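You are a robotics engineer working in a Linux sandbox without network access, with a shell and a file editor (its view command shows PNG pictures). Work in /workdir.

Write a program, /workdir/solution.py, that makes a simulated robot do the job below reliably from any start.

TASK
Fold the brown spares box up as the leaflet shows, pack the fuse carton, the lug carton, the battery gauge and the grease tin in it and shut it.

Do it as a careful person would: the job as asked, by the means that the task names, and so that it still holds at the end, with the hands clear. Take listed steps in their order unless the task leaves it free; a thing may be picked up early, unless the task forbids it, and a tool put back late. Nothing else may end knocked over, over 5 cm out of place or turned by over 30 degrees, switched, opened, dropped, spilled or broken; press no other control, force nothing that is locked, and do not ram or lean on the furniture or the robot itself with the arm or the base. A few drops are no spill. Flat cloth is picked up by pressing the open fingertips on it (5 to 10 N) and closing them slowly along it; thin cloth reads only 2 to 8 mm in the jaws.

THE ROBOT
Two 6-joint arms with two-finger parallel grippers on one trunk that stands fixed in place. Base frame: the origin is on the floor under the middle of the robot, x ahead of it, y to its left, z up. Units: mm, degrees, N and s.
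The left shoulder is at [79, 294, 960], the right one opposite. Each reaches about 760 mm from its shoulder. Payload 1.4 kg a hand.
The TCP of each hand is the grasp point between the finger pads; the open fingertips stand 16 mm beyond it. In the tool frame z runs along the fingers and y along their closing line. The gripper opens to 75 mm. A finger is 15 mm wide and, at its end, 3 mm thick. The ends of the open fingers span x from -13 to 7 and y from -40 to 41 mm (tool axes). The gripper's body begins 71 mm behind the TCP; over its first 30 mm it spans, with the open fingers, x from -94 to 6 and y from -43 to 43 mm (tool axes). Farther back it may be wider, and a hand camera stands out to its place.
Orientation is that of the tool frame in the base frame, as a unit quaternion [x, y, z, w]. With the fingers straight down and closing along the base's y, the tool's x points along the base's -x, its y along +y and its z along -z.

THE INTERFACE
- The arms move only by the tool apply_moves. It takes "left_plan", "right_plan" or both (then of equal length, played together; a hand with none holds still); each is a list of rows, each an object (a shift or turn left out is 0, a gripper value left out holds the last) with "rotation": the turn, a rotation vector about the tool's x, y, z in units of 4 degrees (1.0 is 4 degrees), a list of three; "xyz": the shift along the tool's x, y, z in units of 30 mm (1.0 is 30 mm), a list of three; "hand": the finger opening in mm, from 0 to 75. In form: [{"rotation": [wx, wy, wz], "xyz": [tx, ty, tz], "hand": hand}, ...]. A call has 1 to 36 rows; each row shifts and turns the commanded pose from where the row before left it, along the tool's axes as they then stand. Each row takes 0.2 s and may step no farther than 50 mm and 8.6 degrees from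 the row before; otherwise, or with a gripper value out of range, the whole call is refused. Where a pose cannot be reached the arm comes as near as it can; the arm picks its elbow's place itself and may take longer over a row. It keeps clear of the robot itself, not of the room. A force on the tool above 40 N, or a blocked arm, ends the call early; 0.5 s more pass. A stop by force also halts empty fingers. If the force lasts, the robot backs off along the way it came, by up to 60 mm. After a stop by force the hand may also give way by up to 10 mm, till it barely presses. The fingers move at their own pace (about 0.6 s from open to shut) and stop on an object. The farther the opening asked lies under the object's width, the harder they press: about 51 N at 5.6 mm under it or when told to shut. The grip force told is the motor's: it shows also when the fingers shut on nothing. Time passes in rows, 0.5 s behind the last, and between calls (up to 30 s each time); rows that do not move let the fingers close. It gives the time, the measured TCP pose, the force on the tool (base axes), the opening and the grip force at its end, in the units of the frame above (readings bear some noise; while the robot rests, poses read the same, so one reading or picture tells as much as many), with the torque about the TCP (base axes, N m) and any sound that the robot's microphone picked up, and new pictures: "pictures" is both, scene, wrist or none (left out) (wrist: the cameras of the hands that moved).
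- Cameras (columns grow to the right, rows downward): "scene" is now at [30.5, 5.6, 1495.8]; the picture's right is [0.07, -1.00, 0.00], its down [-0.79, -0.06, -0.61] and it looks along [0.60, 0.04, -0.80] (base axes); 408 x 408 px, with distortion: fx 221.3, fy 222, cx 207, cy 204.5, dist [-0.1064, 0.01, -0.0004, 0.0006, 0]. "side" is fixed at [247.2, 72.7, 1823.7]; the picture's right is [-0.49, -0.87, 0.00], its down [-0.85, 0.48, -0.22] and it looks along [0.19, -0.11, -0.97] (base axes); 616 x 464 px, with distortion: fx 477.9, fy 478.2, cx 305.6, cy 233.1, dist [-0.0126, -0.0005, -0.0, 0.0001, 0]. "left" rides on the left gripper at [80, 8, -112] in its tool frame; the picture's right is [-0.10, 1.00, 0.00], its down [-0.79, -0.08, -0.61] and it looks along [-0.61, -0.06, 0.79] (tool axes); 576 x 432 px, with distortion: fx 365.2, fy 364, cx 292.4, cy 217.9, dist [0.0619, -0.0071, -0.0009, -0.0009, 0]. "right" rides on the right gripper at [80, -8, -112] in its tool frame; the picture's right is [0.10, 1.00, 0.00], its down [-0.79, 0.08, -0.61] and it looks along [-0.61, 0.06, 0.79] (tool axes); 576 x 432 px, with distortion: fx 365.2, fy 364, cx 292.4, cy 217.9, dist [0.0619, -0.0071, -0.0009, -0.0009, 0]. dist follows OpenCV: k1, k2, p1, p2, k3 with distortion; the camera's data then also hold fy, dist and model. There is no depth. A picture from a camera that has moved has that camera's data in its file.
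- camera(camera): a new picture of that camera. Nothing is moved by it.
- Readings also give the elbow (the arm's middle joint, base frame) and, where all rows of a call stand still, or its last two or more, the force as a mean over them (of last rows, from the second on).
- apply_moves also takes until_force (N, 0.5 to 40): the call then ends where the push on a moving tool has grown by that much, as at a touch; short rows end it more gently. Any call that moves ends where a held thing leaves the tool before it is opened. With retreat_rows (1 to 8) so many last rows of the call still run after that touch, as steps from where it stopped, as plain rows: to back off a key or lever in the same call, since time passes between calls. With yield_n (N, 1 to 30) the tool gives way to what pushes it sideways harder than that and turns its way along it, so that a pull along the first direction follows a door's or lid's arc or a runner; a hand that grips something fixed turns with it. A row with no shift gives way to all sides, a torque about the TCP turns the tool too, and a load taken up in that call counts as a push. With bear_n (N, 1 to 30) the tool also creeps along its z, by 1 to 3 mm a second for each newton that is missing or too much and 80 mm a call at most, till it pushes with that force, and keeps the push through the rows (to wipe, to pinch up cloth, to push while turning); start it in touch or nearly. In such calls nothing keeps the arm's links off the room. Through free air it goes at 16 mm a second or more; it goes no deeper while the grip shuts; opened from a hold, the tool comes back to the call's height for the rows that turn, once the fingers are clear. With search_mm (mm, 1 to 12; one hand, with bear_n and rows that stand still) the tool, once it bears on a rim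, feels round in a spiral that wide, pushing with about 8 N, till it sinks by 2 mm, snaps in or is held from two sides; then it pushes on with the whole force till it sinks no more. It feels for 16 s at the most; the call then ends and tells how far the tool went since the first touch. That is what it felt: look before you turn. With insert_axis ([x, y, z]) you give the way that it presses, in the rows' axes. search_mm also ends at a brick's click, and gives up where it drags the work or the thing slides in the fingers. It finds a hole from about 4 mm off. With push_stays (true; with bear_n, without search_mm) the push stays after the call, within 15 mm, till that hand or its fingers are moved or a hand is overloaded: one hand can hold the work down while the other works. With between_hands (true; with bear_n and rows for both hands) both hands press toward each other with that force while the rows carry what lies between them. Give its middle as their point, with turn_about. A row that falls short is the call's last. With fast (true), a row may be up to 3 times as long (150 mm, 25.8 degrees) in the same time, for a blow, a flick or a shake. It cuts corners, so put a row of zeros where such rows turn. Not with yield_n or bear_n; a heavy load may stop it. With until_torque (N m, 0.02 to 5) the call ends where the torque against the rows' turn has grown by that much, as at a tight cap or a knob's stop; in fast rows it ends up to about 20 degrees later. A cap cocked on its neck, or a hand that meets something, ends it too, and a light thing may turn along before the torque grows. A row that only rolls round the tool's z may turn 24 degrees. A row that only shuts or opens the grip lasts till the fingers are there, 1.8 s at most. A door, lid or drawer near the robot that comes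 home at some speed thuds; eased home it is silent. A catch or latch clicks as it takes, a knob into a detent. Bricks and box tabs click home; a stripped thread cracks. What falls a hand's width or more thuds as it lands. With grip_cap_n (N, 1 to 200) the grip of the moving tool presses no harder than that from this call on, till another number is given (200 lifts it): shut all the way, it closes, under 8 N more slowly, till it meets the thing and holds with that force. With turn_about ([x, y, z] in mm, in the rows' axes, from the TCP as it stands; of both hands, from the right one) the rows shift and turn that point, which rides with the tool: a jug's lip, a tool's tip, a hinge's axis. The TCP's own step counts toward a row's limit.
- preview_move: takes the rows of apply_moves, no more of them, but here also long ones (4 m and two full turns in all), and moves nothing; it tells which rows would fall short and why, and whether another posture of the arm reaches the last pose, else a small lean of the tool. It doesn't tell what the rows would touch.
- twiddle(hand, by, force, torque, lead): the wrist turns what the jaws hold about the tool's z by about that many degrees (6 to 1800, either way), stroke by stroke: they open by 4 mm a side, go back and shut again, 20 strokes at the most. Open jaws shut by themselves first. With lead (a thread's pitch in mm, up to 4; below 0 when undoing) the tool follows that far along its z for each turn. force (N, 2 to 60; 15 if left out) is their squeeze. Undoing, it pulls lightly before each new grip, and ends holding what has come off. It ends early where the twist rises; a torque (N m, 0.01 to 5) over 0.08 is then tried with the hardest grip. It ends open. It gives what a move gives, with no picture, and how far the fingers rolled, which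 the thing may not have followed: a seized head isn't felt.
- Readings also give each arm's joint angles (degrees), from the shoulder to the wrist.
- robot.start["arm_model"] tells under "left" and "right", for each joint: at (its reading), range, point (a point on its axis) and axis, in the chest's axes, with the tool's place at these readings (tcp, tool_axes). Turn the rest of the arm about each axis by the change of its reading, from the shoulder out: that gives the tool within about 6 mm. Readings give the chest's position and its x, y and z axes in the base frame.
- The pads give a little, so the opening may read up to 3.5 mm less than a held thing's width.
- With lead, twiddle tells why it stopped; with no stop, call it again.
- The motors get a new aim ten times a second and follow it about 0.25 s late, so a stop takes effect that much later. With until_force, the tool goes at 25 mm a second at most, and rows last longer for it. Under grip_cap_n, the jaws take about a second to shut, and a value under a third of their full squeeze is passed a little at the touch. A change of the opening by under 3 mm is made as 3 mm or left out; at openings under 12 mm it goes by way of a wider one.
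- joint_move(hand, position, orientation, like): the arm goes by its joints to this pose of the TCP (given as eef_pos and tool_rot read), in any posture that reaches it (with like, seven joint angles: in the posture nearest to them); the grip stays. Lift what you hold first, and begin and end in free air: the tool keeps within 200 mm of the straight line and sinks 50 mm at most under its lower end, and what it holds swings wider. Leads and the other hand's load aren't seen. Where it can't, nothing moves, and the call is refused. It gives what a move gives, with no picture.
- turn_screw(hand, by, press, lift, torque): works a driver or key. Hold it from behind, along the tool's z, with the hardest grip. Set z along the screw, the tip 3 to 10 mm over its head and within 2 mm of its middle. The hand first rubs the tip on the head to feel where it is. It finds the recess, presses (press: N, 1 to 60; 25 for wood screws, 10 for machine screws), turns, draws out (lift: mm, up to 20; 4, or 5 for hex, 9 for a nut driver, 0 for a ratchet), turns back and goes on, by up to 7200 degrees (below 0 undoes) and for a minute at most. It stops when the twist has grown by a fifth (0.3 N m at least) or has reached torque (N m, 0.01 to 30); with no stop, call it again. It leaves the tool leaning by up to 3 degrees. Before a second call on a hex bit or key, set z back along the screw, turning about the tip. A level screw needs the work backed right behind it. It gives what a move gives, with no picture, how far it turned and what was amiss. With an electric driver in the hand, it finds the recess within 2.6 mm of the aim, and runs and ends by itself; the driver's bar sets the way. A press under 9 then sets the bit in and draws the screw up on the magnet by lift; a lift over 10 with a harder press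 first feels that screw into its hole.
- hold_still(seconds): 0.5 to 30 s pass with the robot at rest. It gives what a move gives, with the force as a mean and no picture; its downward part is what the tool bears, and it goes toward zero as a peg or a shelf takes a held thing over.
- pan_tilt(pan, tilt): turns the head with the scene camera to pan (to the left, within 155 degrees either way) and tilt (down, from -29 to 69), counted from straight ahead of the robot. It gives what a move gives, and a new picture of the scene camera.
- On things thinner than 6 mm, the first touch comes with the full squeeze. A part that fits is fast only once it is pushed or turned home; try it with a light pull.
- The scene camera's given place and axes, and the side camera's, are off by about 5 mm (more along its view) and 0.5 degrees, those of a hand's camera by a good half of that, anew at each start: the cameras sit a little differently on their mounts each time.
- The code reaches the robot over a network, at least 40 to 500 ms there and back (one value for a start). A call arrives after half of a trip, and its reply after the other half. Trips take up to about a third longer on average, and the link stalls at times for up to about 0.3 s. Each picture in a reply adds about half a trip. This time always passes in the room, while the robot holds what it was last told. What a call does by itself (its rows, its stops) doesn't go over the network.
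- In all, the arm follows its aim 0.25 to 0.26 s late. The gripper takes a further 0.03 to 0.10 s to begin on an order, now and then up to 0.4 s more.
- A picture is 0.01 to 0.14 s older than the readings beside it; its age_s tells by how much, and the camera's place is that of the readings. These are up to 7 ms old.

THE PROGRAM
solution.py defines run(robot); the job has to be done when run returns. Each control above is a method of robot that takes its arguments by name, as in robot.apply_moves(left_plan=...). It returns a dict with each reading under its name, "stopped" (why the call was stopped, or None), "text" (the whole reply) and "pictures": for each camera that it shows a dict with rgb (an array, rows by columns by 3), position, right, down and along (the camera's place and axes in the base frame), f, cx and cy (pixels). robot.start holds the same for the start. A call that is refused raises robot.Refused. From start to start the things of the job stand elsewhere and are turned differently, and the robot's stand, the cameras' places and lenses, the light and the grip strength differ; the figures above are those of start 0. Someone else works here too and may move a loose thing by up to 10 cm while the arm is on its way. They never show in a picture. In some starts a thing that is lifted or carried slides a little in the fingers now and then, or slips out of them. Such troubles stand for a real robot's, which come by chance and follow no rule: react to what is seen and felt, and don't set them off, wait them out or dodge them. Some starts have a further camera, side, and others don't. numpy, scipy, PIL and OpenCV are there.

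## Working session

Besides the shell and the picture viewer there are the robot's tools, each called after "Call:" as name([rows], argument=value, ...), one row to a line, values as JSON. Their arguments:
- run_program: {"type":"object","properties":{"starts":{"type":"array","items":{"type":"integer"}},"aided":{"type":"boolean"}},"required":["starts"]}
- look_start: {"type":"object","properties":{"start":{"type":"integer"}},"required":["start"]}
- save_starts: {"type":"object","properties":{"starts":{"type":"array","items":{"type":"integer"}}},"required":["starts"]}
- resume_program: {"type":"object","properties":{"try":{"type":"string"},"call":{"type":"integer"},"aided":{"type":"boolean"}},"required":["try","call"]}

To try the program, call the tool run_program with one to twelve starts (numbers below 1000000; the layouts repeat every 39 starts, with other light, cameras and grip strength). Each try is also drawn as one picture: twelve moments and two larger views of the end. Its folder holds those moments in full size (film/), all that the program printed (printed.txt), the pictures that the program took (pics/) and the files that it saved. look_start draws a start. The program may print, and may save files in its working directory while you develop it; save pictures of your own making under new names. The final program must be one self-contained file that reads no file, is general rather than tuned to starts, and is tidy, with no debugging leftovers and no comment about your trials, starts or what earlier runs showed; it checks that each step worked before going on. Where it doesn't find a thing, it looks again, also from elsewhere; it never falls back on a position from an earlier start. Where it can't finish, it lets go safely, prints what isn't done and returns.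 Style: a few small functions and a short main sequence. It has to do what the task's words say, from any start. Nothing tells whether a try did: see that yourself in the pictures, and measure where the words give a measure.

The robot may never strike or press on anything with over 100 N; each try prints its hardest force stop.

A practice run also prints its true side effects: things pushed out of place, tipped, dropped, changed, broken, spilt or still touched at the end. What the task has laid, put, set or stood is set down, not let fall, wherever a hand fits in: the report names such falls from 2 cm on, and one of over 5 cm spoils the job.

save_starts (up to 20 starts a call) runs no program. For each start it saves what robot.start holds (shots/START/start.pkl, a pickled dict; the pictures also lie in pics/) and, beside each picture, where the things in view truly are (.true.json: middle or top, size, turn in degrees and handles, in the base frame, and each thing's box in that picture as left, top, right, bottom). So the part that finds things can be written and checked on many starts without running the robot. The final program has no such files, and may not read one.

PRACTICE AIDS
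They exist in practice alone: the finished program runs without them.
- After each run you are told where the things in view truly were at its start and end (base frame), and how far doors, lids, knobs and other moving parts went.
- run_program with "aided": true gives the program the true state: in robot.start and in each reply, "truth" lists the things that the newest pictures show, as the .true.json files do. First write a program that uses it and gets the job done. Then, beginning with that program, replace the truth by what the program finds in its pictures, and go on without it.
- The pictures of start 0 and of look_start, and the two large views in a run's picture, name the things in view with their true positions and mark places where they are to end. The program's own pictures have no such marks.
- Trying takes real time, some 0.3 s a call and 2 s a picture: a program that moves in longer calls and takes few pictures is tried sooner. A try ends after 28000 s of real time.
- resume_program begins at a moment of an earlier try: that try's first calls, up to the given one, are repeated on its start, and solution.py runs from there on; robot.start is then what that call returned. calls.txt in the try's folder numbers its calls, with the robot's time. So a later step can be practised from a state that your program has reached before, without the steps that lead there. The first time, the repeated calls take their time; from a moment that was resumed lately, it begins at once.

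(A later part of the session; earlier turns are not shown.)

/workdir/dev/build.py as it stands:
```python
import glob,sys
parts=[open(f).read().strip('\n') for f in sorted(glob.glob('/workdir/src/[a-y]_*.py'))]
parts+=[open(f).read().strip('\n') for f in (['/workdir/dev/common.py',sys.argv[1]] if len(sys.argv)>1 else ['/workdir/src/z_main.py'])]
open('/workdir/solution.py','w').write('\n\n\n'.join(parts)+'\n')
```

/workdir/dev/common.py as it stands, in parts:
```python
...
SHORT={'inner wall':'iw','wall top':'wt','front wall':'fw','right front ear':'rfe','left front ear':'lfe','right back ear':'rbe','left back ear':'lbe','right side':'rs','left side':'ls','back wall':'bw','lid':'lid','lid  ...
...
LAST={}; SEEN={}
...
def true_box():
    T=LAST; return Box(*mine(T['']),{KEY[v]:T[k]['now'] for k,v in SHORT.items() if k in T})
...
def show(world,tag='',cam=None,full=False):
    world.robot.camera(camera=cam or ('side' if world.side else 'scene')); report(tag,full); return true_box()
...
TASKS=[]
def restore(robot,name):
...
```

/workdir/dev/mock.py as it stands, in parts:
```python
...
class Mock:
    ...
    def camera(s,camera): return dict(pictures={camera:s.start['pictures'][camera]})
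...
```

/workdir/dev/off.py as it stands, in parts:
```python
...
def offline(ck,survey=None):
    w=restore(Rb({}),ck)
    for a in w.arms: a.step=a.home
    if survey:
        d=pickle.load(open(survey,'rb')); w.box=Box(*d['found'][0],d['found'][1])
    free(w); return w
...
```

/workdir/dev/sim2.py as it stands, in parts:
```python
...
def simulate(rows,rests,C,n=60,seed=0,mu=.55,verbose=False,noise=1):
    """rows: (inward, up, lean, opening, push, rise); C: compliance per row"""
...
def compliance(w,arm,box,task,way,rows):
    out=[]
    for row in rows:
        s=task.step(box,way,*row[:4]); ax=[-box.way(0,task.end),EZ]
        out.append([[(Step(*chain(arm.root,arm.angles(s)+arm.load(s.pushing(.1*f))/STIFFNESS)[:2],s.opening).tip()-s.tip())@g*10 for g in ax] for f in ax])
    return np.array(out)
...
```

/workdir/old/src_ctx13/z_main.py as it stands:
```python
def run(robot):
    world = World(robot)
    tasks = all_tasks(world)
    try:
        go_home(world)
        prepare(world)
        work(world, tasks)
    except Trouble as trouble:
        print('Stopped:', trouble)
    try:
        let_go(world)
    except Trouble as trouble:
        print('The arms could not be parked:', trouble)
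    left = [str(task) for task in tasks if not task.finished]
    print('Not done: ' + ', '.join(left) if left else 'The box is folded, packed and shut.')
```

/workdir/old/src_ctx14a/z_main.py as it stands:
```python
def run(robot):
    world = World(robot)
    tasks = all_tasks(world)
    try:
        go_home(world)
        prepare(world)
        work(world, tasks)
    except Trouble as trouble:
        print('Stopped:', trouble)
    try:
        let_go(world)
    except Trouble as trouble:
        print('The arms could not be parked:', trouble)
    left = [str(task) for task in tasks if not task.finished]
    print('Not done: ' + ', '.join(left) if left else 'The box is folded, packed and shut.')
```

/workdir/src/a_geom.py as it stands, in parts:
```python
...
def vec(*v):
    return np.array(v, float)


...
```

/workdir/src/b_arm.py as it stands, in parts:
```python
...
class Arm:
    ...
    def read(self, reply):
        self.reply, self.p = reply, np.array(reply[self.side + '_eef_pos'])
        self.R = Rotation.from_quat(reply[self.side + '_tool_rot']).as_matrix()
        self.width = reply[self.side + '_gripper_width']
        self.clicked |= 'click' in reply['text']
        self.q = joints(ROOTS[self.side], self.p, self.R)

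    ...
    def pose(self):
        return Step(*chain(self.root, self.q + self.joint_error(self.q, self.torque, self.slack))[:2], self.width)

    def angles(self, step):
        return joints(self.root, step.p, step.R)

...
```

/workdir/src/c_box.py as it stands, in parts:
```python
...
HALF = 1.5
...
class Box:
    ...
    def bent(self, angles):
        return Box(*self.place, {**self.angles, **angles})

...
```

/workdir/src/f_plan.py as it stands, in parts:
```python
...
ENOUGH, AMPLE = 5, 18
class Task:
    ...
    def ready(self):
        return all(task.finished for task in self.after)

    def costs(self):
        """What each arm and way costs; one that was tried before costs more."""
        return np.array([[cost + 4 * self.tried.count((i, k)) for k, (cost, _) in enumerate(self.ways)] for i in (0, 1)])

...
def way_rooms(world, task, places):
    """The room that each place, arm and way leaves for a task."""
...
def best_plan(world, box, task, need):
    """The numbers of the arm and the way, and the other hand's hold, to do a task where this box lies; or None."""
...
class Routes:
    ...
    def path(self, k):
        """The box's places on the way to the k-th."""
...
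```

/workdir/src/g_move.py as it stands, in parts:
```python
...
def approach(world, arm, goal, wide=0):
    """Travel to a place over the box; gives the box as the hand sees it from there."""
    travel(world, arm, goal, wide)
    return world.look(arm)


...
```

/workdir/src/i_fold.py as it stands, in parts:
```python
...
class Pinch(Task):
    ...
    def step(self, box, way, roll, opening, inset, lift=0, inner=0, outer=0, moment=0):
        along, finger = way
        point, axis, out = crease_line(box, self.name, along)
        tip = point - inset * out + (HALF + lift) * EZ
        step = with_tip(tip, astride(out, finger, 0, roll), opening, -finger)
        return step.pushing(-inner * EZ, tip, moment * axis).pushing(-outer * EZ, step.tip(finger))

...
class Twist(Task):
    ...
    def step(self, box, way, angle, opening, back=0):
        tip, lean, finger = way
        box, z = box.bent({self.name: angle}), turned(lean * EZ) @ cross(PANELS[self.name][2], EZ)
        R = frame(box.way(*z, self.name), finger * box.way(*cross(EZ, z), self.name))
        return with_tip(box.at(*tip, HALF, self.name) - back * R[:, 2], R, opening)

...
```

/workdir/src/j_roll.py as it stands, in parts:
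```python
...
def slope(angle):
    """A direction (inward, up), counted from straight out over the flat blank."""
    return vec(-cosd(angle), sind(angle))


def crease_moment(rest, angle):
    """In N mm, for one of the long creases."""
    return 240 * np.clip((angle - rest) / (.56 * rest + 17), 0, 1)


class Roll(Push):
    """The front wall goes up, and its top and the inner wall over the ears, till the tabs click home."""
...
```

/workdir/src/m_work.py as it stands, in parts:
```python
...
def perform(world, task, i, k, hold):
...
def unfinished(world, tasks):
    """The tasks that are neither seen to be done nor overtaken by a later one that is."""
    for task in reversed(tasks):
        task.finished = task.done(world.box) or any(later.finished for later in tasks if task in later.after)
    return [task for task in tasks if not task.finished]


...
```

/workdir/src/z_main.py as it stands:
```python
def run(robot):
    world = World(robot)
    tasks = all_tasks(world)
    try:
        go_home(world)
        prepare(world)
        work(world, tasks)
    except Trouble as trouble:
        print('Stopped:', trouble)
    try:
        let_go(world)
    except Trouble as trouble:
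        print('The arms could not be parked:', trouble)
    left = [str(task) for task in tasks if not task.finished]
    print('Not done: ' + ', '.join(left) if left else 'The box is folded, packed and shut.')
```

```bash
cd /workdir && cat src/i_fold.py; cat dev/common.py dev/t14.py dev/t27.py dev/off.py dev/q
```

```text
# ---------------------------------------------------------------- the folds

def crease_line(box, name, along):
    """A point of a panel's crease, the crease's axis, and the way out from it over the flat blank."""
    parent, hinge, axis, _ = PANELS[name]
    return box.at(*(hinge + along * axis), parent), box.way(*axis, parent), box.way(*cross(EZ, axis), parent)


def astride(out, outer, tilt, roll):
    """Fingers down and closing along out, with this finger outermost; tilted along the crease and rolled about it."""
    return turned(roll * cross(out, EZ)) @ turned(-tilt * out) @ frame(-EZ, outer * cross(EZ, out))


class Pinch(Task):
    """Start a flat panel's fold: one fingertip presses beside the crease, the other's pad rolls the edge up."""
    inset, squeeze, press, roll, ease, tries = 5, 20, 14, 49, 0, 14

    def __init__(self, name, width, goal, shift, after=()):
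        self.name, self.width, self.goal, self.after, self.result = name, width, goal, after, {name: goal}
        self.ways = [(.1 * abs(along), (along, outer)) for along in (0, shift, -shift) for outer in (1, -1)]
        self.touches = [n for n in PANELS if name in lineage(n)] + lineage(name)

    def __str__(self):
        return 'lifting the ' + title(self.name)

    def done(self, box):
        return box.angles[self.name] >= self.goal - self.ease * len(self.tried)

    def step(self, box, way, roll, opening, inset, lift=0, inner=0, outer=0, moment=0):
        along, finger = way
        point, axis, out = crease_line(box, self.name, along)
        tip = point - inset * out + (HALF + lift) * EZ
        step = with_tip(tip, astride(out, finger, 0, roll), opening, -finger)
        return step.pushing(-inner * EZ, tip, moment * axis).pushing(-outer * EZ, step.tip(finger))

    def hover(self, box, way):
        return self.step(box, way, -3, 75, 14, 60)

    def path(self, box, way):
        return [self.hover(box, way), self.step(box, way, -4, self.width + self.inset + 4, self.inset, 0, self.press, 3),
                self.step(box, way, self.roll, self.width, 0, 0, self.press, 0, .25)]

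    def footing(self, way):
        point, _, out = crease_line(Box(0, 0, 0), self.name, way[0])
        return [(point + d * out)[:2] for d in (-20, self.width + 10)]

    def do(self, world, arm, way, _):
        box = approach(world, arm, self.hover(world.box, way))
        rest, (point, axis, out) = box.angles[self.name], crease_line(box, self.name, way[0])
        opening, roll = self.width * cosd(rest) + self.inset + 3.5, self.roll if rest < 26 else 30
        at, level, d, press = partial(self.step, box, way), -np.degrees(np.arcsin(3 / opening)), self.inset, self.press

        def inset():
            return np.clip((point - arm.pose().tip(-way[1])) @ out, -5, 20)
        arm.go(at(level, opening, d, 30), at(level, opening, d, 8), pace=15)
        d += self.inset - inset()
        arm.go(at(level, opening, d, 5), at(level, opening, d), at(level, opening, d, 0, press / 2, press / 2 - 1), pace=4)
        level += turn_of(arm.pose().R @ arm.step.R.T) @ axis
        d, lift = inset(), (arm.pose().tip(-way[1]) - arm.step.tip(-way[1]))[2]
        arm.go(at(level, opening, d, lift, press - 1, 3), pace=4)
        arm.grip = self.squeeze
        arm.go(*[at(level, opening - 5 - self.inset + d, d, lift, press - 1, 3)] * 3, pace=3)
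        d, width = inset(), arm.width
        arm.go(at(level + 2, width, d, lift, press, 0, .12), at(roll, width, d, lift, press, 0, .25), pace=80)
        print(' w%.0f>%.0f d%.0f>%.0f' % (width, arm.width, d, inset()), end='')
        d = inset()
        arm.go(at(roll / 2, arm.width, d, lift, 8), pace=25)
        arm.grip = 0
        arm.go(at(roll / 2, opening + 4, d, lift, 2), at(10, opening + 4, d, 20), pace=8)
        arm.go(self.hover(box, way), pace=20)


class TopPinch(Pinch):
    """The fingertip keeps off the narrow wall top, or the inner wall's crease would give; the hand rolls between the ears."""
    inset, squeeze, press, roll, ease = 9, 15, 16, 42, .8

    def __init__(self, ears):
        super().__init__('top', 53.3, 17, 0, ears)
        self.ways, self.touches = [(0, (24, -1)), (0, (-24, 1))], self.touches + [ear.name for ear in ears]


class Twist(Task):
    """Take a panel by its faces and fold it far past square, since the card springs back."""

    def __init__(self, name, goal=0, after=()):
        self.name, self.goal, self.after, self.result = name, goal, after, {name: 87}
        self.touches = [n for n in PANELS if name in lineage(n)]

    def __str__(self):
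        return 'folding the ' + title(self.name)

    def done(self, box):
        return box.angles[self.name] >= self.goal - 2.5 * len(self.tried)

    def step(self, box, way, angle, opening, back=0):
        tip, lean, finger = way
        box, z = box.bent({self.name: angle}), turned(lean * EZ) @ cross(PANELS[self.name][2], EZ)
        R = frame(box.way(*z, self.name), finger * box.way(*cross(EZ, z), self.name))
        return with_tip(box.at(*tip, HALF, self.name) - back * R[:, 2], R, opening)

    def check_grip(self, arm):
        arm.wait()
        if arm.width < .8:
            raise Trouble('the fingers missed the ' + title(self.name))


class Handle(Twist):
    """A raised panel that hinges on one lying on the table; pushing down on the crease keeps that one there."""

    def __init__(self, name, goal=0, after=()):
        super().__init__(name, goal, after)
        _, hinge, axis, outline = PANELS[name]
        self.out = cross(EZ, axis)
        self.width = ((outline - hinge) @ self.out).max()
        depth = max(19, self.width - 27)
        self.ways = [(.1 * abs(lean) + .05 * abs(along), ((hinge + along * axis + depth * self.out)[:2], lean, finger))
                     for along in (0, 30, -30) for lean in (0, 15, -15, 30, -30, 45, -45) for finger in (1, -1)]

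    def loaded(self, box, way, angle, moment=0, down=8):
        point, axis, _ = crease_line(box, self.name, 0)
        step = self.step(box, way, angle, 3)
        return step.pushing(-down * EZ, point + axis * ((step.tip() - point) @ axis), moment * axis)

    def path(self, box, way):
        return [self.step(box, way, 82, 55, 45), self.step(box, way, 82, 55), self.loaded(box, way, 87, 0, 3)]

    def footing(self, way):
        return [way[0] - 20 * self.out[:2]]

    def take(self, world, arm, way):
        box = approach(world, arm, self.step(world.box, way, 82, 55, 45))
        rest, out = box.angles[self.name], crease_line(box, self.name, 0)[2]
        shift = out * max(0, self.width * cosd(rest) - 21) - EZ * np.interp(rest, (35, 60), (7, 0))
        arm.go(*(step.but(shift) for step in Handle.path(self, box, way)[:2]))
        arm.grip = 200
        arm.go(self.loaded(box, way, 87, 0, 3), pace=6)
        self.check_grip(arm)
        return box

    def leave(self, world, arm, way, box):
        arm.grip, world.box = 0, box
        arm.go(self.step(box, way, 89, 55))
        arm.go(self.step(box, way, 85, 55, 45))


class Wall(Handle):
    def __init__(self, name, goal, after, turns):
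        super().__init__(name, goal, after)
        self.turns = turns
        self.result.update({ear: -28 for ear in PANELS if PANELS[ear][0] == name})

    def path(self, box, way):
        return super().path(box, way)[::2] + [self.loaded(box, way, *turn) for turn in (self.turns[0], self.turns[-1])]

    def footing(self, way):
        return [way[0] - d * self.out[:2] for d in (10, 140)]

    def do(self, world, arm, way, _):
        box = self.take(world, arm, way)
        arm.go(*(self.loaded(box, way, *turn) for turn in self.turns), pace=8)
        world.robot.hold_still(seconds=20)
        arm.go(self.loaded(box, way, 120, 0, 5), self.loaded(box, way, 90, 0, 3))
        self.leave(world, arm, way, box)


def best_tow(world, tips, shift, items=None):
    """The arm and its step to pull a thing along with a fingertip on one of these points."""
    found = []
    for arm in world.arms:
        steps, room, cost = presses(world, arm, world.box, tips, 7, items)
        room = least(room, *(arm_room(world, arm, steps.but(shift + up * EZ), items=items) for up in (0, 60)))
        found += [(room[k] - cost[k], arm, steps[k]) for k in np.argsort(cost - room)[:1] if room[k] > ENOUGH]
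    return max(found, key=lambda option: option[0])[1:] if found else None


def tow(world, arm, step, shift):
    press_down(world, arm, step)
    arm.go(*(step.but(part * shift).pushing(step.force + 3.3 * unit(shift)) for part in (.1, 1)), pace=8)
    lift_off(arm)
    park(world, arm)


def slide(world, handle, arm, way, path):
    """Slide the box along a path by a raised side."""
    world.before = {handle.name: world.box.angles[handle.name]}
    box = handle.take(world, arm, way).bent({handle.name: max(45, world.before[handle.name])})
    boxes = [box.moved(*p) for p in path + np.linspace(vec(*box.place) - path[0], 0, len(path))]
    drag = .8 + .3 * len(world.packed)
    arm.go(*(handle.loaded(b, way, 89, 0, 1).pushing(drag * unit(b.t - a.t)) for a, b in zip(boxes, boxes[1:])), pace=18)
    handle.leave(world, arm, way, boxes[-1])
    park(world, arm)


def sliding(world, path):
    """A move that takes the box as far along a path as one grip allows, and that part of the path; or None."""
    found = []
    for handle in map(Handle, world.box.handles()):
        rooms, costs = np.minimum.accumulate(way_rooms(world, handle, path)), handle.costs()
        found += [(n + (rooms[n, i, k] - costs[i, k]) / 50, partial(slide, world, handle, world.arms[i], handle.ways[k][1]), n)
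                  for n, i, k in np.argwhere(rooms >= ENOUGH) if n > 1]
    if found:
        _, move, n = max(found, key=lambda option: option[0])
        return partial(move, path[:n + 1]), path[:n + 1]
    for n in range(len(path) - 1, 0, -2):
        shift = (path[n] - path[0]) * (1, 1, 0)
        straight = np.linspace(path[0], path[0] + shift, n + 1)
        if norm(shift) > 20 and np.min(lying_room(world, straight[1:])[:2]) > -15:
            grip = best_tow(world, world.box.spots([(0, 45), (30, 45), (-30, 45)]), shift)
            if grip:
                return partial(tow, world, *grip, shift), straight


class Ear(Twist):
    """An ear of a standing side, taken from above while the other hand holds the box down."""
    hold = 12

    def __init__(self, name, goal, after):
        super().__init__(name, goal, after)
        self.s, self.f = name[1], PANELS[name][2][0]
        self.ways = [(.1 * abs(lean - 10) + 4 * (finger < 0),
                      (vec(138 - 16 * cosd(lean), 112 - 16 * sind(lean)) * (self.s, self.f),
                       self.s * self.f * (lean - 90), self.s * self.f * finger))
                     for finger, leans in ((1, (-15, 0, 15, 30, 45)), (-1, (15, 25, 35, 45))) for lean in leans]

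    def path(self, box, way):
        if not self.ready():
            box = box.bent({('side', self.s): 88, self.name: -30})
        rest = box.angles[self.name]
        return [self.step(box, way, *at) for at in ((rest, 30, 40), (rest, 30), (.7 * rest + 46, 3),
                                                    (.3 * rest + 107, 3), (153, 3), (85, 20, 40))]

    def holds(self, way):
        return [(x, y) for y in (-self.f * 45, 110, 170, -100, 240) for x in (-60 * self.s, 0, 60 * self.s)]

    def do(self, world, arm, way, hold):
        box = approach(world, arm, self.path(world.box, way)[0])
        rest, (point, axis, _) = box.angles[self.name], crease_line(box, self.name, 0)
        lever = (point - hold.tip()) * (1, 1, 0)

        def turning(angle, moment):
            force = 1000 * moment * axis[2] * cross(lever, EZ) / (lever @ lever)
            return self.step(box, way, angle, 3).pushing(force, point, moment * axis)
        arm.go(*self.path(box, way)[:2])
        arm.grip = 200
        arm.go(turning(rest, 0))
        self.check_grip(arm)
        arm.go(*(turning(angle, .08) for angle in np.linspace(rest, 153, 14)[1:]), turning(153, .25), pace=10)
        world.robot.hold_still(seconds=10)
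        arm.go(*(turning(angle, 0) for angle in (136, 119, 102, 85)))
        arm.grip = 0
        arm.go(self.step(box, way, 85, 20))
        arm.go(self.step(box, way, 85, 20, 40))
import pickle,os,time
np.set_printoptions(suppress=True,linewidth=200,precision=1)
SHORT={'inner wall':'iw','wall top':'wt','front wall':'fw','right front ear':'rfe','left front ear':'lfe','right back ear':'rbe','left back ear':'lbe','right side':'rs','left side':'ls','back wall':'bw','lid':'lid','lid flap':'flap','right lid wing':'rw','left lid wing':'lw'}
KEY={'iw':'inner','wt':'top','fw':'front','rfe':('front ear',1),'lfe':('front ear',-1),'rbe':('back ear',1),'lbe':('back ear',-1),'rs':('side',1),'ls':('side',-1),'bw':'back','lid':'lid','flap':'flap','rw':('wing',1),'lw':('wing',-1)}
ITEM_NAMES=('fuse carton','lug carton','battery gauge','grease tin')
def things(o):
    t=o.get('truth'); t=t if isinstance(t,list) else t['things']
    return {x['name'].replace('brown spares box','').strip():x for x in t}
LAST={}; SEEN={}
def mine(t):
    a,b=LAST.get('frame',(ZERO,ZERO)); d=wrap(b[2]-a[2]); return b+turned(d*EZ)@vec(*(t['centre'][:2]-a[:2]),0)+EZ*(t['yaw']+d-b[2])
def true_box():
    T=LAST; return Box(*mine(T['']),{KEY[v]:T[k]['now'] for k,v in SHORT.items() if k in T})
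PLACE=[ZERO]
def report(tag='',full=False):
    T=LAST; now={v:round(T[k]['now']) for k,v in SHORT.items() if k in T}; p=vec(*T['']['centre'][:2],T['']['yaw'])
    ch=[f"{v}={a}" for v,a in now.items() if abs(a-SEEN.get(v,0))>1.5 or full and a]; SEEN.update({v:a for v,a in now.items() if abs(a-SEEN.get(v,0))>1.5})
    if norm((p-PLACE[0])*(1,1,2))>3 or full: ch.insert(0,'%d,%d,%d'%tuple(p)); PLACE[0]=p
    print(' %s[%s%s]'%(tag,' '.join(ch),' tilt%s'%T['']['tilt'] if T['']['tilt'] else ''),end='')
def show(world,tag='',cam=None,full=False):
    world.robot.camera(camera=cam or ('side' if world.side else 'scene')); report(tag,full); return true_box()
def packed_view(view):
    pic=view.pic
    return dict(pic={**pic,'rgb':cv2.imencode('.png',pic['rgb'])[1]},R=view.start[0],t=view.start[1],hidden=np.packbits(np.isnan(view.brown)),gains=view.gains,side=view.side)
def keep(world,kind,views,old,before,**more):
    b=true_box()
    pickle.dump(dict(kind=kind,views=[packed_view(v) for v in views],prior=(old.place,old.angles),true=(b.place,b.angles),before=before,found=(world.box.place,world.box.angles),
        items={n:mine(LAST[n]) for n in ITEM_NAMES if n in LAST},doing=getattr(world,'doing',''),table=world.table.__dict__,**more),open('look_%04d.pkl'%world.robot.n,'wb'))
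def extra(o,n=150):
    return ' | '.join(l for l in o['text'].split('\n') if not l.startswith(('time','left_','right_','chest','head','left joints','right joints','stops so far')))[:n]
def say(arm,box,tag=''):
    s=arm.pose(); print(tag,arm.side[0],'tip',(s.tip()-box.t)@box.R,'err',(s.tip()-arm.step.tip())@box.R,turn_of(s.R@arm.step.R.T)@box.R,'w %.1f'%arm.width,'g%.0f'%arm.reply[arm.side+'_gripper_force'],extra(arm.reply),end='')
def describe(world,move):
    f,a=move.func,move.args
    if f is perform:
        _,task,i,k,h=a; arm,way=world.arms[i],task.ways[k][1]; return 'DO %s %s %s %s'%(task,arm.side[0],np.hstack(way).round().astype(int),'' if h is None else ((h.tip()-world.box.t)@world.box.R).round())
    if f is slide: return 'SLIDE %s %s %s'%(a[2].side[0],a[1].name[1],a[-1][-1].round())
    if f is tow: return 'TOW %s %s %s'%(a[1].side[0],a[2].tip().round(),a[3].round())
    return 'ASIDE %s %s'%(a[3].name,a[3].place)
def note(world,move):
    world.doing=describe(world,move); print('\n%d t%.0f'%(world.robot.n,max(a.reply['time'] for a in world.arms)),world.doing,end='')
    if getattr(world,'auto',None): save(world)
def near_yaw(b,old): return b.moved(b.x,b.y,old.yaw+wrap(b.yaw-old.yaw)) if old else b
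def probe(world,arm,box,rear,helper,short=None):
    robot=world.robot
    robot.camera(camera='side' if world.side else 'scene')
    T=LAST; b=true_box(); s=arm.pose(); at=lambda p:((p-b.t)@b.R)[1:].round()
    print('\n  %d'%robot.n,' '.join('%s%.0f'%(SHORT[k]*(k in robot.fresh) or '?',T[k]['now']) for k in ('back wall','lid','lid flap')),'box',((b.t-box.t)@box.R)[:2].round(),'%.0f'%wrap(b.yaw-box.yaw),
        'A',at(s.tip()),'B',at(helper.pose().tip()),'edge',at(b.at(0,307,HALF,'flap')),'' if short is None else short.round(),end='')
RealWorld=World
class World(RealWorld):
    shot=[]
    def __init__(s,robot):
        RealWorld.__init__(s,robot); s.side='side' in robot.start['pictures']; s.auto=True
    def view(s,arm=None):
        v=RealWorld.view(s,arm); v.pic=s.robot.pic; v.start=v.R,v.t; v.gains=arm.gains if arm else s.gains; v.side=arm and arm.side; s.shot=s.shot[-11:]+[v]; return v
    def look(s,arm):
        s.shot=[]; old=s.box
        try: return RealWorld.look(s,arm)
        finally: keep(s,'look',s.shot,old,s.before); d=(s.box.t-true_box().t)@s.box.R; print(' L%d,%d%s'%(round(d[0]),round(d[1]),'?'*(len(s.shot)-1)),end='')
    def survey(s):
        s.shot=[]; old,before=s.box,s.before
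        try: RealWorld.survey(s)
        finally:
            keep(s,'survey',s.shot,old,before); report(); t=true_box(); b=s.box; d=(b.t-t.t)@b.R; dy=wrap(b.yaw-t.yaw)
            off=['%s=%.0f'%(v,b.angles[k]) for v,k in KEY.items() if abs(b.angles[k]-t.angles[k])>5 or k in before and v not in('iw',) and len(before)==1 and abs(b.angles[k]-t.angles[k])>3]
            if norm(d[:2])>4 or abs(dy)>1.5: off.insert(0,'e%.0f,%.0f,%.0f'%(d[0],d[1],dy))
            for n,i in s.items.items():
                if n in LAST and norm((i.place-mine(LAST[n]))[:2])>14: off.append('%s off %.0f'%(n[:3],norm((i.place-mine(LAST[n]))[:2])))
            if len(s.shot)>3: off.append('views%d'%len(s.shot))
            if off: print(' {%s}'%' '.join(off),end='')
_calibrate=calibrate
def calibrate(world,arm):
    m=_calibrate(world,arm); print(' cal %s %.2f'%(arm.side[0],m),end=''); return m
class Counted:
    def __init__(s,r): s.r=r; s.n=0; s.bad=0; s.start=r.start; s.Refused=r.Refused
    def __getattr__(s,k):
        f=getattr(s.r,k)
        def g(**kw):
            s.n+=1; o=f(**kw)
            if k=='camera':
                s.pic=o['pictures'][kw['camera']]
                if o.get('truth'): s.fresh=things(o); LAST.update(s.fresh)
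            if o.get('stopped') or (k!='preview_move' and 'out of reach' in o.get('text','')) or 'leant' in o.get('text',''):
                left='left the tool' in (o.get('stopped') or ''); print(' ~' if left else ' !!%d %s'%(s.n,extra(o,150).replace('approached as far as the arm can','').replace('the force on the tool passed its limit at','').replace('(the readings are from after the stop)','').split('; the comm')[0]),end=''); s.bad+=not left; assert s.bad<15
            for sound in ('click','thud','crack'):
                if sound in o.get('text',''): print(' *'+sound,end='')
            return o
        return g
def save(world):
    r=world.robot; d=[{k:(v.parts if isinstance(v,Step) else v) for k,v in a.__dict__.items() if k not in('robot','path','pair')} for a in world.arms]
    for x in d: x['reply']={k:v for k,v in x['reply'].items() if k!='pictures'}
    os.makedirs('/workdir/dev/ck',exist_ok=True); b=world.box
    W=dict(gains=world.gains,side=world.side,head=world.head,packed=world.packed,heading=world.heading)
    pickle.dump((d,dict(LAST),r.n,world.table.__dict__,W,(b.place,b.angles),{n:i.place for n,i in world.items.items()},[t.tried for t in TASKS]),open('/workdir/dev/ck/%s_%d.pkl'%(os.path.basename(os.getcwd()).replace('_start','s'),r.n),'wb'))
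TASKS=[]
def restore(robot,name):
    d,last,n,T,W,box,items,tried=pickle.load(open('/workdir/dev/ck/%s.pkl'%name,'rb')); LAST.update(last); robot.n=n
    w=World.__new__(World); w.robot=robot; w.arms=[]; w.before={}; w.rng=np.random.default_rng(n); w.auto=True; w.table=Table.__new__(Table); w.table.__dict__.update(T); w.__dict__.update(W)
    w.box=Box(*box[0],box[1]); w.items={n:Item(n,*p) for n,p in items.items()}
    for x in d:
        a=Arm.__new__(Arm); a.__dict__.update(x); a.robot=robot; a.step=Step(*x['step']); a.home=Step(*x['home']); a.parked=a.balls(a.home,HAND_OUTLINE)[2:]; w.arms.append(a); a.pair=w.arms
    TASKS[:]=all_tasks(w)
    for t,k in zip(TASKS,tried): t.tried=k
    return w
def begin(robot):
    w=World(robot); TASKS[:]=all_tasks(w); go_home(w); prepare(w); t=vec(*true_box().place); LAST['frame']=t,vec(*w.box.place); print(' frame',(w.box.place-t).round(1),'edge',w.table.edge,end=''); return w
def run(robot):
    try: trial(Counted(robot))
    except Exception:
        import traceback; traceback.print_exc(file=__import__('sys').stdout)
    print('\n'*2500)
def trial(robot):
    w=begin(robot); count=[0]
    def limited(world,move,f=note):
        f(world,move); count[0]+=move.func is not perform
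        assert count[0]<26 and (move.func is not perform or len(move.args[1].tried)<(8 if isinstance(move.args[1],Pinch) else 3)) and world.arms[0].reply['time']<2500
    globals()['note']=limited
    work(w,TASKS); print(); show(w,'end',full=True)
def trial(robot):
    w=restore(robot,'070s12_688'); count=[0]
    def limited(world,move,f=note):
        f(world,move); count[0]+=move.func is not perform
        assert count[0]<6 and (move.func is not perform or len(move.args[1].tried)<2)
    globals()['note']=limited
    work(w,TASKS); print(); show(w,'end',full=True)
exec(open('/workdir/dev/o1.py').read().split("if __name__")[0])
import glob
def offline(ck,survey=None):
    w=restore(Rb({}),ck)
    for a in w.arms: a.step=a.home
    if survey:
        d=pickle.load(open(survey,'rb')); w.box=Box(*d['found'][0],d['found'][1])
    free(w); return w
def last_survey(run): return [f for f in sorted(glob.glob('/workdir/runs/%s/look_*.pkl'%run)) if pickle.load(open(f,'rb'))['kind']=='survey'][-1]
#!/bin/bash
# q RUN START [width]
/workdir/dev/p ${3:-170} $1_start$2 | grep -v '^ *File\|^ *\^\|^ *~\|^ *[a-z_]*(.*)$\|Traceback\|try: trial\|assert count\|^left 1\|^right 1' | sed 's/DO //; s/lifting the/P/; s/folding the/F/; s/again: a move was cut short: stopped in row [0-9]* ([a-z]* hand): the force[^[]*/AGAIN /; s/stopped in row/row/; s/\. / /g'
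```

```bash
cd /workdir/dev && cat > sim3.py <<'EOF'
exec(open('sim2.py').read().split("if __name__=='__main__':\n    w=offline")[0])
CKS=['074s0_430','074s2_249','074s3_376','074s16_371','074s20_395','074s8_385','074s25_351']
def setup(ck,rests=(0,18,0)):
    w=offline(ck); T=unfinished(w,TASKS); t=[t for t in T if isinstance(t,Roll)][0]; box=w.box.bent(dict(zip(('front','top','inner'),rests))); w.box=box
    r=way_rooms(w,t,vec(*box.place)[None])[0]; i,k=np.unravel_index((r-t.costs()).argmax(),r.shape); way=t.ways[k][1]
    return w,t,box,i,way,r.max()
if __name__=='__main__':
    Roll.STATES=eval(sys.argv[1])
    for ck in CKS[1:3]:
        w,t,box,i,way,r=setup(ck); print(ck,vec(*box.place).round(),i,way,r.round())
        rows=t.rows(box)[2:]; C=compliance(w,w.arms[i],box,t,way,rows); print(C[[0,-1]].round(1).tolist())
        print(simulate(rows,(0,18,0),C,verbose=ck==CKS[1]))
EOF
time OMP_NUM_THREADS=1 python3 sim3.py "[(12,34,0,15,35,0),(28,38,0,16,30,0),(48,42,0,17,25,10),(68,48,0,17,20,30),(82,60,0,16,15,44),(87,80,0,14,10,48),(88,90,12,13,8,48),(88,90,31,12,4,44),(88,90,48,11,-2,44)]"; cd ..; for s in 2 6; do dev/q 074 $s 400 | grep -A1 rolling; done
```

```text
074s2_249 [ 445.   78. -149.] 0 (0, 1, 0) 30.0
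[[[4.0, 1.9], [1.9, 1.8]], [[7.4, 1.0], [0.9, 2.2]]]
[-97.1   4.   25.    0.    0.7   0. ] front [-0.  0.  2.] t+i [14. 19. 24.] depth [ 1.  5. 11.]
[-72.2  41.4  35.    0.    3.8  -0.5] front [ 8. 10. 12.] t+i [37. 41. 47.] depth [ 9. 14. 19.]
[-55.1  59.4  30.    0.    5.6  -1.5] front [17. 21. 24.] t+i [49. 52. 55.] depth [11. 16. 20.]
[-29.5  73.6  25.   10.    5.5  -5.2] front [19. 28. 37.] t+i [56. 60. 66.] depth [12. 17. 22.]
[ 0.3 77.7 20.  30.   3.1 -7.7] front [17. 29. 48.] t+i [66. 85. 91.] depth [12. 17. 24.]
[24.5 69.9 15.  44.   1.  -7. ] front [15. 28. 60.] t+i [ 70. 111. 116.] depth [12. 16. 24.]
[36.5 55.3 10.  48.   0.3 -6.1] front [12. 24. 70.] t+i [ 70. 133. 138.] depth [ 1. 13. 21.]
[38.6 47.   8.  48.   0.2 -6. ] front [ 5. 12. 59.] t+i [ 65.  81. 148.] depth [-2. 27. 47.]
[36.7 35.8  4.  44.   0.2 -6.3] front [ 3. 10. 54.] t+i [ 60.  73. 157.] depth [ 1. 51. 59.]
[31.9 26.4 -2.  44.   0.3 -7.3] front [ 1.  9. 58.] t+i [ 60.  73. 165.] depth [ 2. 62. 70.]
(np.float64(0.016666666666666666), array([30., 72.]), array([450., 701.]))
074s3_376 [355.  88.  -9.] 1 (25, -1, -15) 29.0
[[[5.0, 2.8], [2.7, 2.8]], [[8.2, 1.7], [1.7, 2.9]]]
(np.float64(0.0), array([22., 72.]), array([370., 597.]))
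249 t727 rolling the front wall over l [0 1 0] [25 45 3.] L0,-1 L0,0 [iw=3 wt=90 fw=11 rfe=92] {iw=61 wt=39}
281 t823 SLIDE l 1 [ 494 91 -210.] L0,0 [499,89,151 rs=88] {iw=61 wt=39 rs=91}
--
381 t1193 rolling the front wall over l [25 1 0] [25 62 3.] L0,-2 L0,-1 !!389 row 29 (left hand): 50 N AGAIN [325,156,-178 iw=10 wt=92 fw=8] {iw=40 wt=69 lfe=101}
401 t1242 rolling the front wall over l [-25 1 0] [ 0 62 3.] L1,-1 L2,-1 [336,154,175 iw=12 wt=89 fw=5 ls=90] {iw=52 wt=56 rfe=99 lfe=100}
AssertionError
329 t854 rolling the front wall over r [ 0 -1 -15] [25 62 3.] L-3,1 L-3,-1 *click [iw=98 wt=81 fw=90 rfe=90 lfe=90 ls=90]
350 t909 P right wing l [0 1] L1,-1 w36>19 d-2>-5 [rw=3]
real	0m4.807s
user	0m4.699s
sys	0m0.072s
```

```bash
cd /workdir/dev && cat > sim4.py <<'EOF'
exec(open('sim3.py').read().split("if __name__=='__main__':\n    Roll")[0])
def row(self, rests, front, top, inner, depth, lean, opening):
        knee = 48.2 * slope(front)
        edge = knee + 6.7 * slope(front + top) + 46.6 * slope(front + top + inner)
        face = max(front + top + inner, 99 - lean)
        tip = edge - depth * slope(face) - 3 * slope(face + 90)
        levers = np.array([(-y, x) for x, y in (tip if face > 99 - lean else edge) - np.array([(0, 0), knee])])
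        force = np.linalg.solve(-levers, (crease_moment(rests[0], front) + np.interp(front, (86, 90), (0, 80)), crease_moment(rests[1], top)))
        return tip[0], max(4, tip[1] + HALF), lean, opening, *force
def rows(self, box):
        rests = [box.angles[name] for name in ('front', 'top', 'inner')] if self.ready() else (0, 19, 0)
        inward, up = self.row(rests, *np.maximum(rests, (0, 10, 0)), 17, 25, 0)[:2]
        return [(inward - 20, up + 45, 25), (inward - 20, up + 6, 25), (inward - 18, up, 25), (inward, up, 25, 0, .7)] + [
            self.row(rests, *state) for state in self.STATES]
Roll.row=row; Roll.rows=rows
S={ck:setup(ck) for ck in CKS[1:3]}
for st in sys.argv[1:]:
    Roll.STATES=eval(st)
    for ck in S:
        w,t,box,i,way,r=S[ck]
        rows=t.rows(box)[2:]; C=compliance(w,w.arms[i],box,t,way,rows)
        print(simulate(rows,(0,18,0),C,verbose=ck==CKS[1]))
EOF
time OMP_NUM_THREADS=1 python3 sim4.py "[(12,29,0,15,25,0),(30,32,0,15,25,0),(50,32,0,15,22,10),(70,32,0,15,18,30),(86,34,0,14,14,44),(90,50,0,13,12,48),(90,66,0,13,10,48),(90,82,0,13,10,48),(89,90,12,13,8,48),(88,90,31,12,4,44),(88,90,48,11,-2,44)]"
```

```text
[-97.1   4.   25.    0.    0.7   0. ] front [-0.  0.  2.] t+i [14. 19. 24.] depth [ 1.  5. 11.]
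[-86.1  31.2  25.    0.    1.4   1.2] front [ 6.  9. 10.] t+i [27. 31. 37.] depth [ 4.  8. 13.]
[-65.5  57.4  25.    0.    1.7   1.8] front [14. 18. 21.] t+i [40. 44. 48.] depth [ 4.  8. 14.]
[-39.3  75.9  22.   10.    3.4  -0.3] front [23. 31. 36.] t+i [47. 53. 59.] depth [ 5.  9. 15.]
[-11.5  84.9  18.   30.    3.1  -1.4] front [36. 48. 56.] t+i [49. 58. 66.] depth [ 6. 10. 16.]
[13.7 85.1 14.  44.   2.3 -3.5] front [45. 64. 75.] t+i [51. 62. 79.] depth [ 7. 11. 16.]
[28.9 77.9 12.  48.   1.7 -6.7] front [46. 76. 91.] t+i [ 52.  69. 100.] depth [ 7. 12. 17.]
[35.6 68.8 10.  48.   1.7 -5.9] front [ 45.  87. 100.] t+i [ 54.  71. 113.] depth [ 6. 11. 17.]
[39.5 58.3 10.  48.   1.7 -5.7] front [ 32.  95. 106.] t+i [ 59.  73. 122.] depth [ 2. 12. 22.]
[39.4 46.3  8.  48.   1.4 -6.1] front [ 18.  96. 111.] t+i [ 58.  83. 122.] depth [ 3. 12. 56.]
[36.7 35.8  4.  44.   1.1 -6.6] front [ 17.  96. 111.] t+i [ 58.  99. 115.] depth [ 8. 13. 67.]
[31.9 26.4 -2.  44.   1.1 -7.9] front [ 17.  94. 110.] t+i [ 58. 113. 126.] depth [ 3. 11. 78.]
(np.float64(0.6666666666666666), array([ 96., 111.]), array([614., 719.]))
(np.float64(0.5833333333333334), array([ 95., 112.]), array([589., 672.]))
real	0m5.543s
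user	0m5.447s
sys	0m0.060s
```

```bash
cd /workdir/dev && cat > t28.py <<'EOF'
CK='074s2_249'
def row(self, rests, front, top, inner, depth, lean, opening, extra=0):
        knee = 48.2 * slope(front)
        edge = knee + 6.7 * slope(front + top) + 46.6 * slope(front + top + inner)
        face = max(front + top + inner, 99 - lean)
        tip = edge - depth * slope(face) - 3 * slope(face + 90)
        levers = np.array([(-y, x) for x, y in (tip if face > 99 - lean else edge) - np.array([(0, 0), knee])])
        force = np.linalg.solve(-levers, (crease_moment(rests[0], front) + extra, crease_moment(rests[1], top)))
        return tip[0], max(4, tip[1] + HALF), lean, opening, *force
def rows(self, box):
        rests = [box.angles[name] for name in ('front', 'top', 'inner')] if self.ready() else (0, 19, 0)
        inward, up = self.row(rests, *np.maximum(rests, (0, 10, 0)), 17, 25, 0)[:2]
        return [(inward - 20, up + 45, 25), (inward - 20, up + 6, 25), (inward - 18, up, 25), (inward, up, 25, 0, .7)] + [
            self.row(rests, *state) for state in self.STATES]
Roll.row=row; Roll.rows=rows
Roll.STATES=[(12,29,0,17,25,0,20),(30,32,0,17,25,0,40),(50,32,0,16,22,10,40),(70,32,0,15,18,30,40),(86,34,0,14,14,44,40),(90,50,0,13,12,48,60),(90,66,0,13,10,48,50),(90,82,0,13,10,48,40),(89,90,12,13,8,48,30),(88,90,31,12,4,44,20),(88,90,48,11,-2,44,0)]
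def rprobe(world,arm,box,way,row):
    robot=world.robot; robot.camera(camera='side' if world.side else 'scene'); T=LAST; b=true_box()
    tip=(arm.pose().tip(-way[1])-box.t)@box.R; p=vec(tip[1]+76.5,tip[2])
    print('\n %d'%robot.n,np.round(row[:2]),np.round(row[4:],1),'err',(p-row[:2]).round(),' '.join('%s%.0f'%(SHORT[k]*(k in robot.fresh) or '?',T[k]['now']) for k in ('front wall','wall top','inner wall','right front ear','left front ear','right side','left side','back wall')),'box',((b.t-box.t)@box.R)[:2].round(),T['']['tilt'] or '',end='')
def do(self, world, arm, way, hold):
        box = approach(world, arm, self.path(world.box, way)[0])
        def go(*rows, pace=6):
            arm.go(*(self.step(box, way, *row) for row in rows), pace=pace); rprobe(world,arm,box,way,rows[-1])
        go(self.rows(box)[1], pace=15)
        go(*self.rows(box)[2:4])
        for r in self.rows(box)[4:]: go(r)
        arm.clicked = False
        for _ in range(1):
            arm.grip = 50
            go(*[(10, 17, -10, 15, 4, -4)] * 5, pace=4)
            go((10, 17, -10, 15, 3, -12), (10, 17, -22, 18, 3, -12), pace=4)
            for arm.grip in (25, 14):
                go(*[(10, 17, -22, 18, 3, -12)] * 3)
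        arm.grip = 0
        go((12, 17, -20, 35))
        go((12, 75, 0, 35), pace=12)
Roll.do=do
def trial(robot):
    w=restore(robot,CK); w.auto=False
    t=[t for t in unfinished(w,TASKS) if isinstance(t,Roll)][0]; t.tried=()
    t.holds=lambda way:[(way[0] + x, y) for y in (25,45) for x in (0, 25, -25)]
    i,k,h=best_plan(w,w.box,t,ENOUGH); print(i,t.ways[k],(h.tip()-w.box.t)@w.box.R,w.box.angles['top'])
    perform(w,t,i,k,h); print(); show(w,'end',full=True)
EOF
cd .. && python3 dev/build.py dev/t28.py
```

```text
(no output)
```

Call:
resume_program(try="074_start2", call=249, aided=true)

```text
start 2: the program ran to its end; ended at 817 s after 48 calls; force stops 0; side effects: none; picture: runs/075_start2/film.png
truly, at the start (base frame, mm): brown spares box middle [439.0, 100.0, 741.0], turned -156.0 degrees; fuse carton middle [561.0, 364.0, 749.0], turned -77.0 degrees; brown spares box inside top [439.0, 98.0, 743.0], turned -156.0 degrees; lug carton middle [405.0, 357.0, 750.0], turned -117.0 degrees; battery gauge middle [330.0, -270.0, 750.0], turned 120.0 degrees; grease tin middle [483.0, -333.0, 749.0], turned 4.0 degrees; brown spares box inner wall middle [376.0, 242.0, 741.0], turned to 0.0 degrees (shut 90.0, open 0.0); brown spares box wall top middle [387.0, 217.0, 741.0], turned to -0.0 degrees (shut 90.0, open 0.0); brown spares box front wall middle [398.0, 192.0, 741.0], turned to -0.0 degrees (shut 90.0, open 0.0); brown spares box right front ear middle [287.0, 145.0, 741.0], turned to -0.0 degrees (shut 90.0, open 0.0); brown spares box right back ear middle [369.0, -40.0, 741.0], turned to 0.0 degrees (shut 90.0, open 0.0); brown spares box right side middle [328.0, 51.0, 741.0], turned to 0.0 degrees (shut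 90.0, open 0.0); brown spares box right lid wing middle [419.0, -127.0, 741.0], turned to 0.0 degrees (shut 90.0, open 0.0); brown spares box left front ear middle [508.0, 242.0, 741.0], turned to -0.0 degrees (shut 90.0, open 0.0); brown spares box left side middle [549.0, 149.0, 741.0], turned to 0.0 degrees (shut 90.0, open 0.0); brown spares box back wall middle [480.0, 8.0, 741.0], turned to -0.0 degrees (shut 90.0, open 0.0)
truly, at the end (base frame, mm): brown spares box middle [451.0, 78.0, 741.0], turned -149.0 degrees; fuse carton middle [561.0, 364.0, 749.0], turned -77.0 degrees; brown spares box inside top [452.0, 77.0, 743.0], turned -149.0 degrees; lug carton middle [405.0, 357.0, 750.0], turned -117.0 degrees; battery gauge middle [330.0, -270.0, 750.0], turned 120.0 degrees; grease tin middle [483.0, -333.0, 749.0], turned 4.0 degrees; brown spares box inner wall middle [401.0, 163.0, 808.0], turned to 7.8 degrees (shut 90.0, open 0.0); brown spares box wall top middle [397.0, 170.0, 782.0], turned to 47.9 degrees (shut 90.0, open 0.0); brown spares box front wall middle [404.0, 157.0, 760.0], turned to 51.2 degrees (shut 90.0, open 0.0); brown spares box left front ear middle [471.0, 173.0, 763.0], turned to 94.0 degrees (shut 90.0, open 0.0); brown spares box right front ear middle [356.0, 107.0, 766.0], turned to 90.2 degrees (shut 90.0, open 0.0); brown spares box right lid wing middle [458.0, -149.0, 742.0], turned to 0.2 degrees (shut 90.0, open 0.0); brown spares box left side middle [533.0, 127.0, 766.0], turned to 94.3 degrees (shut 90.0, open 0.0); brown spares box right back ear middle [406.0, -61.0, 765.0], turned to -28.2 degrees (shut 90.0, open 0.0); brown spares box lid flap middle [597.0, -169.0, 742.0], turned to 0.1 degrees (shut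 90.0, open 0.0)
truly, parts that move: brown spares box inner wall turns from 90 (shut) to 0 (open) degrees: 0 at the start, -0.8 to 19.4 on the way, 7.8 at the end; brown spares box wall top turns from 90 (shut) to 0 (open) degrees: -0 at the start, -0.1 to 82.5 on the way, 47.9 at the end; brown spares box front wall turns from 90 (shut) to 0 (open) degrees: -0 at the start, -1.7 to 90.6 on the way, 51.2 at the end; brown spares box right front ear turns from 90 (shut) to 0 (open) degrees: -0 at the start, -51.9 to 154.5 on the way, 90.2 at the end; brown spares box right back ear turns from 90 (shut) to 0 (open) degrees: 0 at the start, -52.4 to 0 on the way, -28.2 at the end; brown spares box right side turns from 90 (shut) to 0 (open) degrees: 0 at the start, 0 to 154.2 on the way, 89.3 at the end; brown spares box right lid wing turns from 90 (shut) to 0 (open) degrees: 0 at the start, 0 to 0.3 on the way, 0.2 at the end; brown spares box left front ear turns from 90 (shut) to 0 (open) degrees: -0 at the start, -58.3 to 153.3 on the way, 94 at the end
```

```bash
cd /workdir && dev/q 075 2 200
```

```text
0 (0.0, (0, 1, 0)) [25 25 3.] 16.666084786209428
 L-1,-2 L0,-1
 257 [-117 10.] [] err [-2 -1.] fw0 wt16 iw1 rfe85 lfe94 rs91 ls94 bw0 box [0 1.] 
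 259 [-97 4.] [0.7] err [1 1.] fw0 wt16 iw1 rfe85 lfe94 rs91 ls94 bw0 box [0 1.] 
 261 [-86 29.] [1.8 1.3] err [2 3.] fw7 wt32 iw7 rfe85 lfe94 rs91 ls94 bw0 box [0 1.] 
 263 [-65 55.] [1.7 2.4] err [2 3.] fw22 wt38 iw10 rfe85 lfe94 rs91 ls94 bw0 box [0 1.] 
 265 [-39 75.] [ 3.8 -0 ] err [5 2.] fw44 wt40 iw10 rfe86 lfe94 rs90 ls94 bw0 box [0 1.] 
 267 [-11 85.] [ 3.5 -1.2] err [6 1.] fw68 wt36 iw9 rfe88 lfe94 rs89 ls94 bw0 box [0 1.] 
 269 [14 85.] [ 2.8 -3.5] err [ 6 -0.] fw84 wt35 iw8 rfe89 lfe94 rs89 ls94 bw0 box [0 1.] 
 271 [29 78.] [ 1.2 -7.1] err [-3 -6.] fw90 wt42 iw10 rfe90 lfe94 rs89 ls94 bw0 box [0 1.] 
 273 [36 69.] [ 1 -6.2] err [-3 -6.] fw91 wt58 iw12 rfe90 lfe94 rs89 ls94 bw0 box [0 1.] 
 275 [39 58.] [ 0.8 -5.9] err [-5 -3.] fw90 wt70 iw15 rfe90 lfe94 rs89 ls94 bw0 box [0 1.] 
 277 [39 46.] [ 0.7 -6 ] err [-4 5.] fw90 wt72 iw19 rfe90 lfe94 rs89 ls94 bw0 box [0 1.] 
 279 [37 36.] [ 0.6 -6.5] err [-2 14.] fw90 wt73 iw19 rfe90 lfe94 rs89 ls94 bw0 box [0 1.] 
 281 [32 26.] [ 0.3 -7.3] err [ 3 23.] fw90 wt73 iw19 rfe90 lfe94 rs89 ls94 bw0 box [0 1.] 
 283 [10 17] [ 4 -4] err [ 6 31.] fw86 wt82 iw12 rfe90 lfe94 rs89 ls94 bw0 box [0 1.] 
 285 [10 17] [ 3 -12] err [ 7 31.] fw86 wt82 iw12 rfe90 lfe94 rs89 ls94 bw0 box [0 1.] 
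 287 [10 17] [ 3 -12] err [ 7 31.] fw86 wt82 iw12 rfe90 lfe94 rs89 ls94 bw0 box [0 1.] 
 289 [10 17] [ 3 -12] err [ 7 31.] fw86 wt82 iw12 rfe90 lfe94 rs89 ls94 bw0 box [0 1.] 
 291 [12 17] [] err [ 4 32.] fw86 wt82 iw12 rfe90 lfe94 rs89 ls94 bw0 box [0 1.] 
 293 [12 75] [] err [-6 -1.] fw72 wt54 iw8 rfe90 lfe94 rs89 ls94 bw0 box [0 1.] 
 end[451,78,-149 iw=8 wt=48 fw=51 rfe=90 lfe=94 rbe=-28 lbe=-32 rs=89 ls=94]
```

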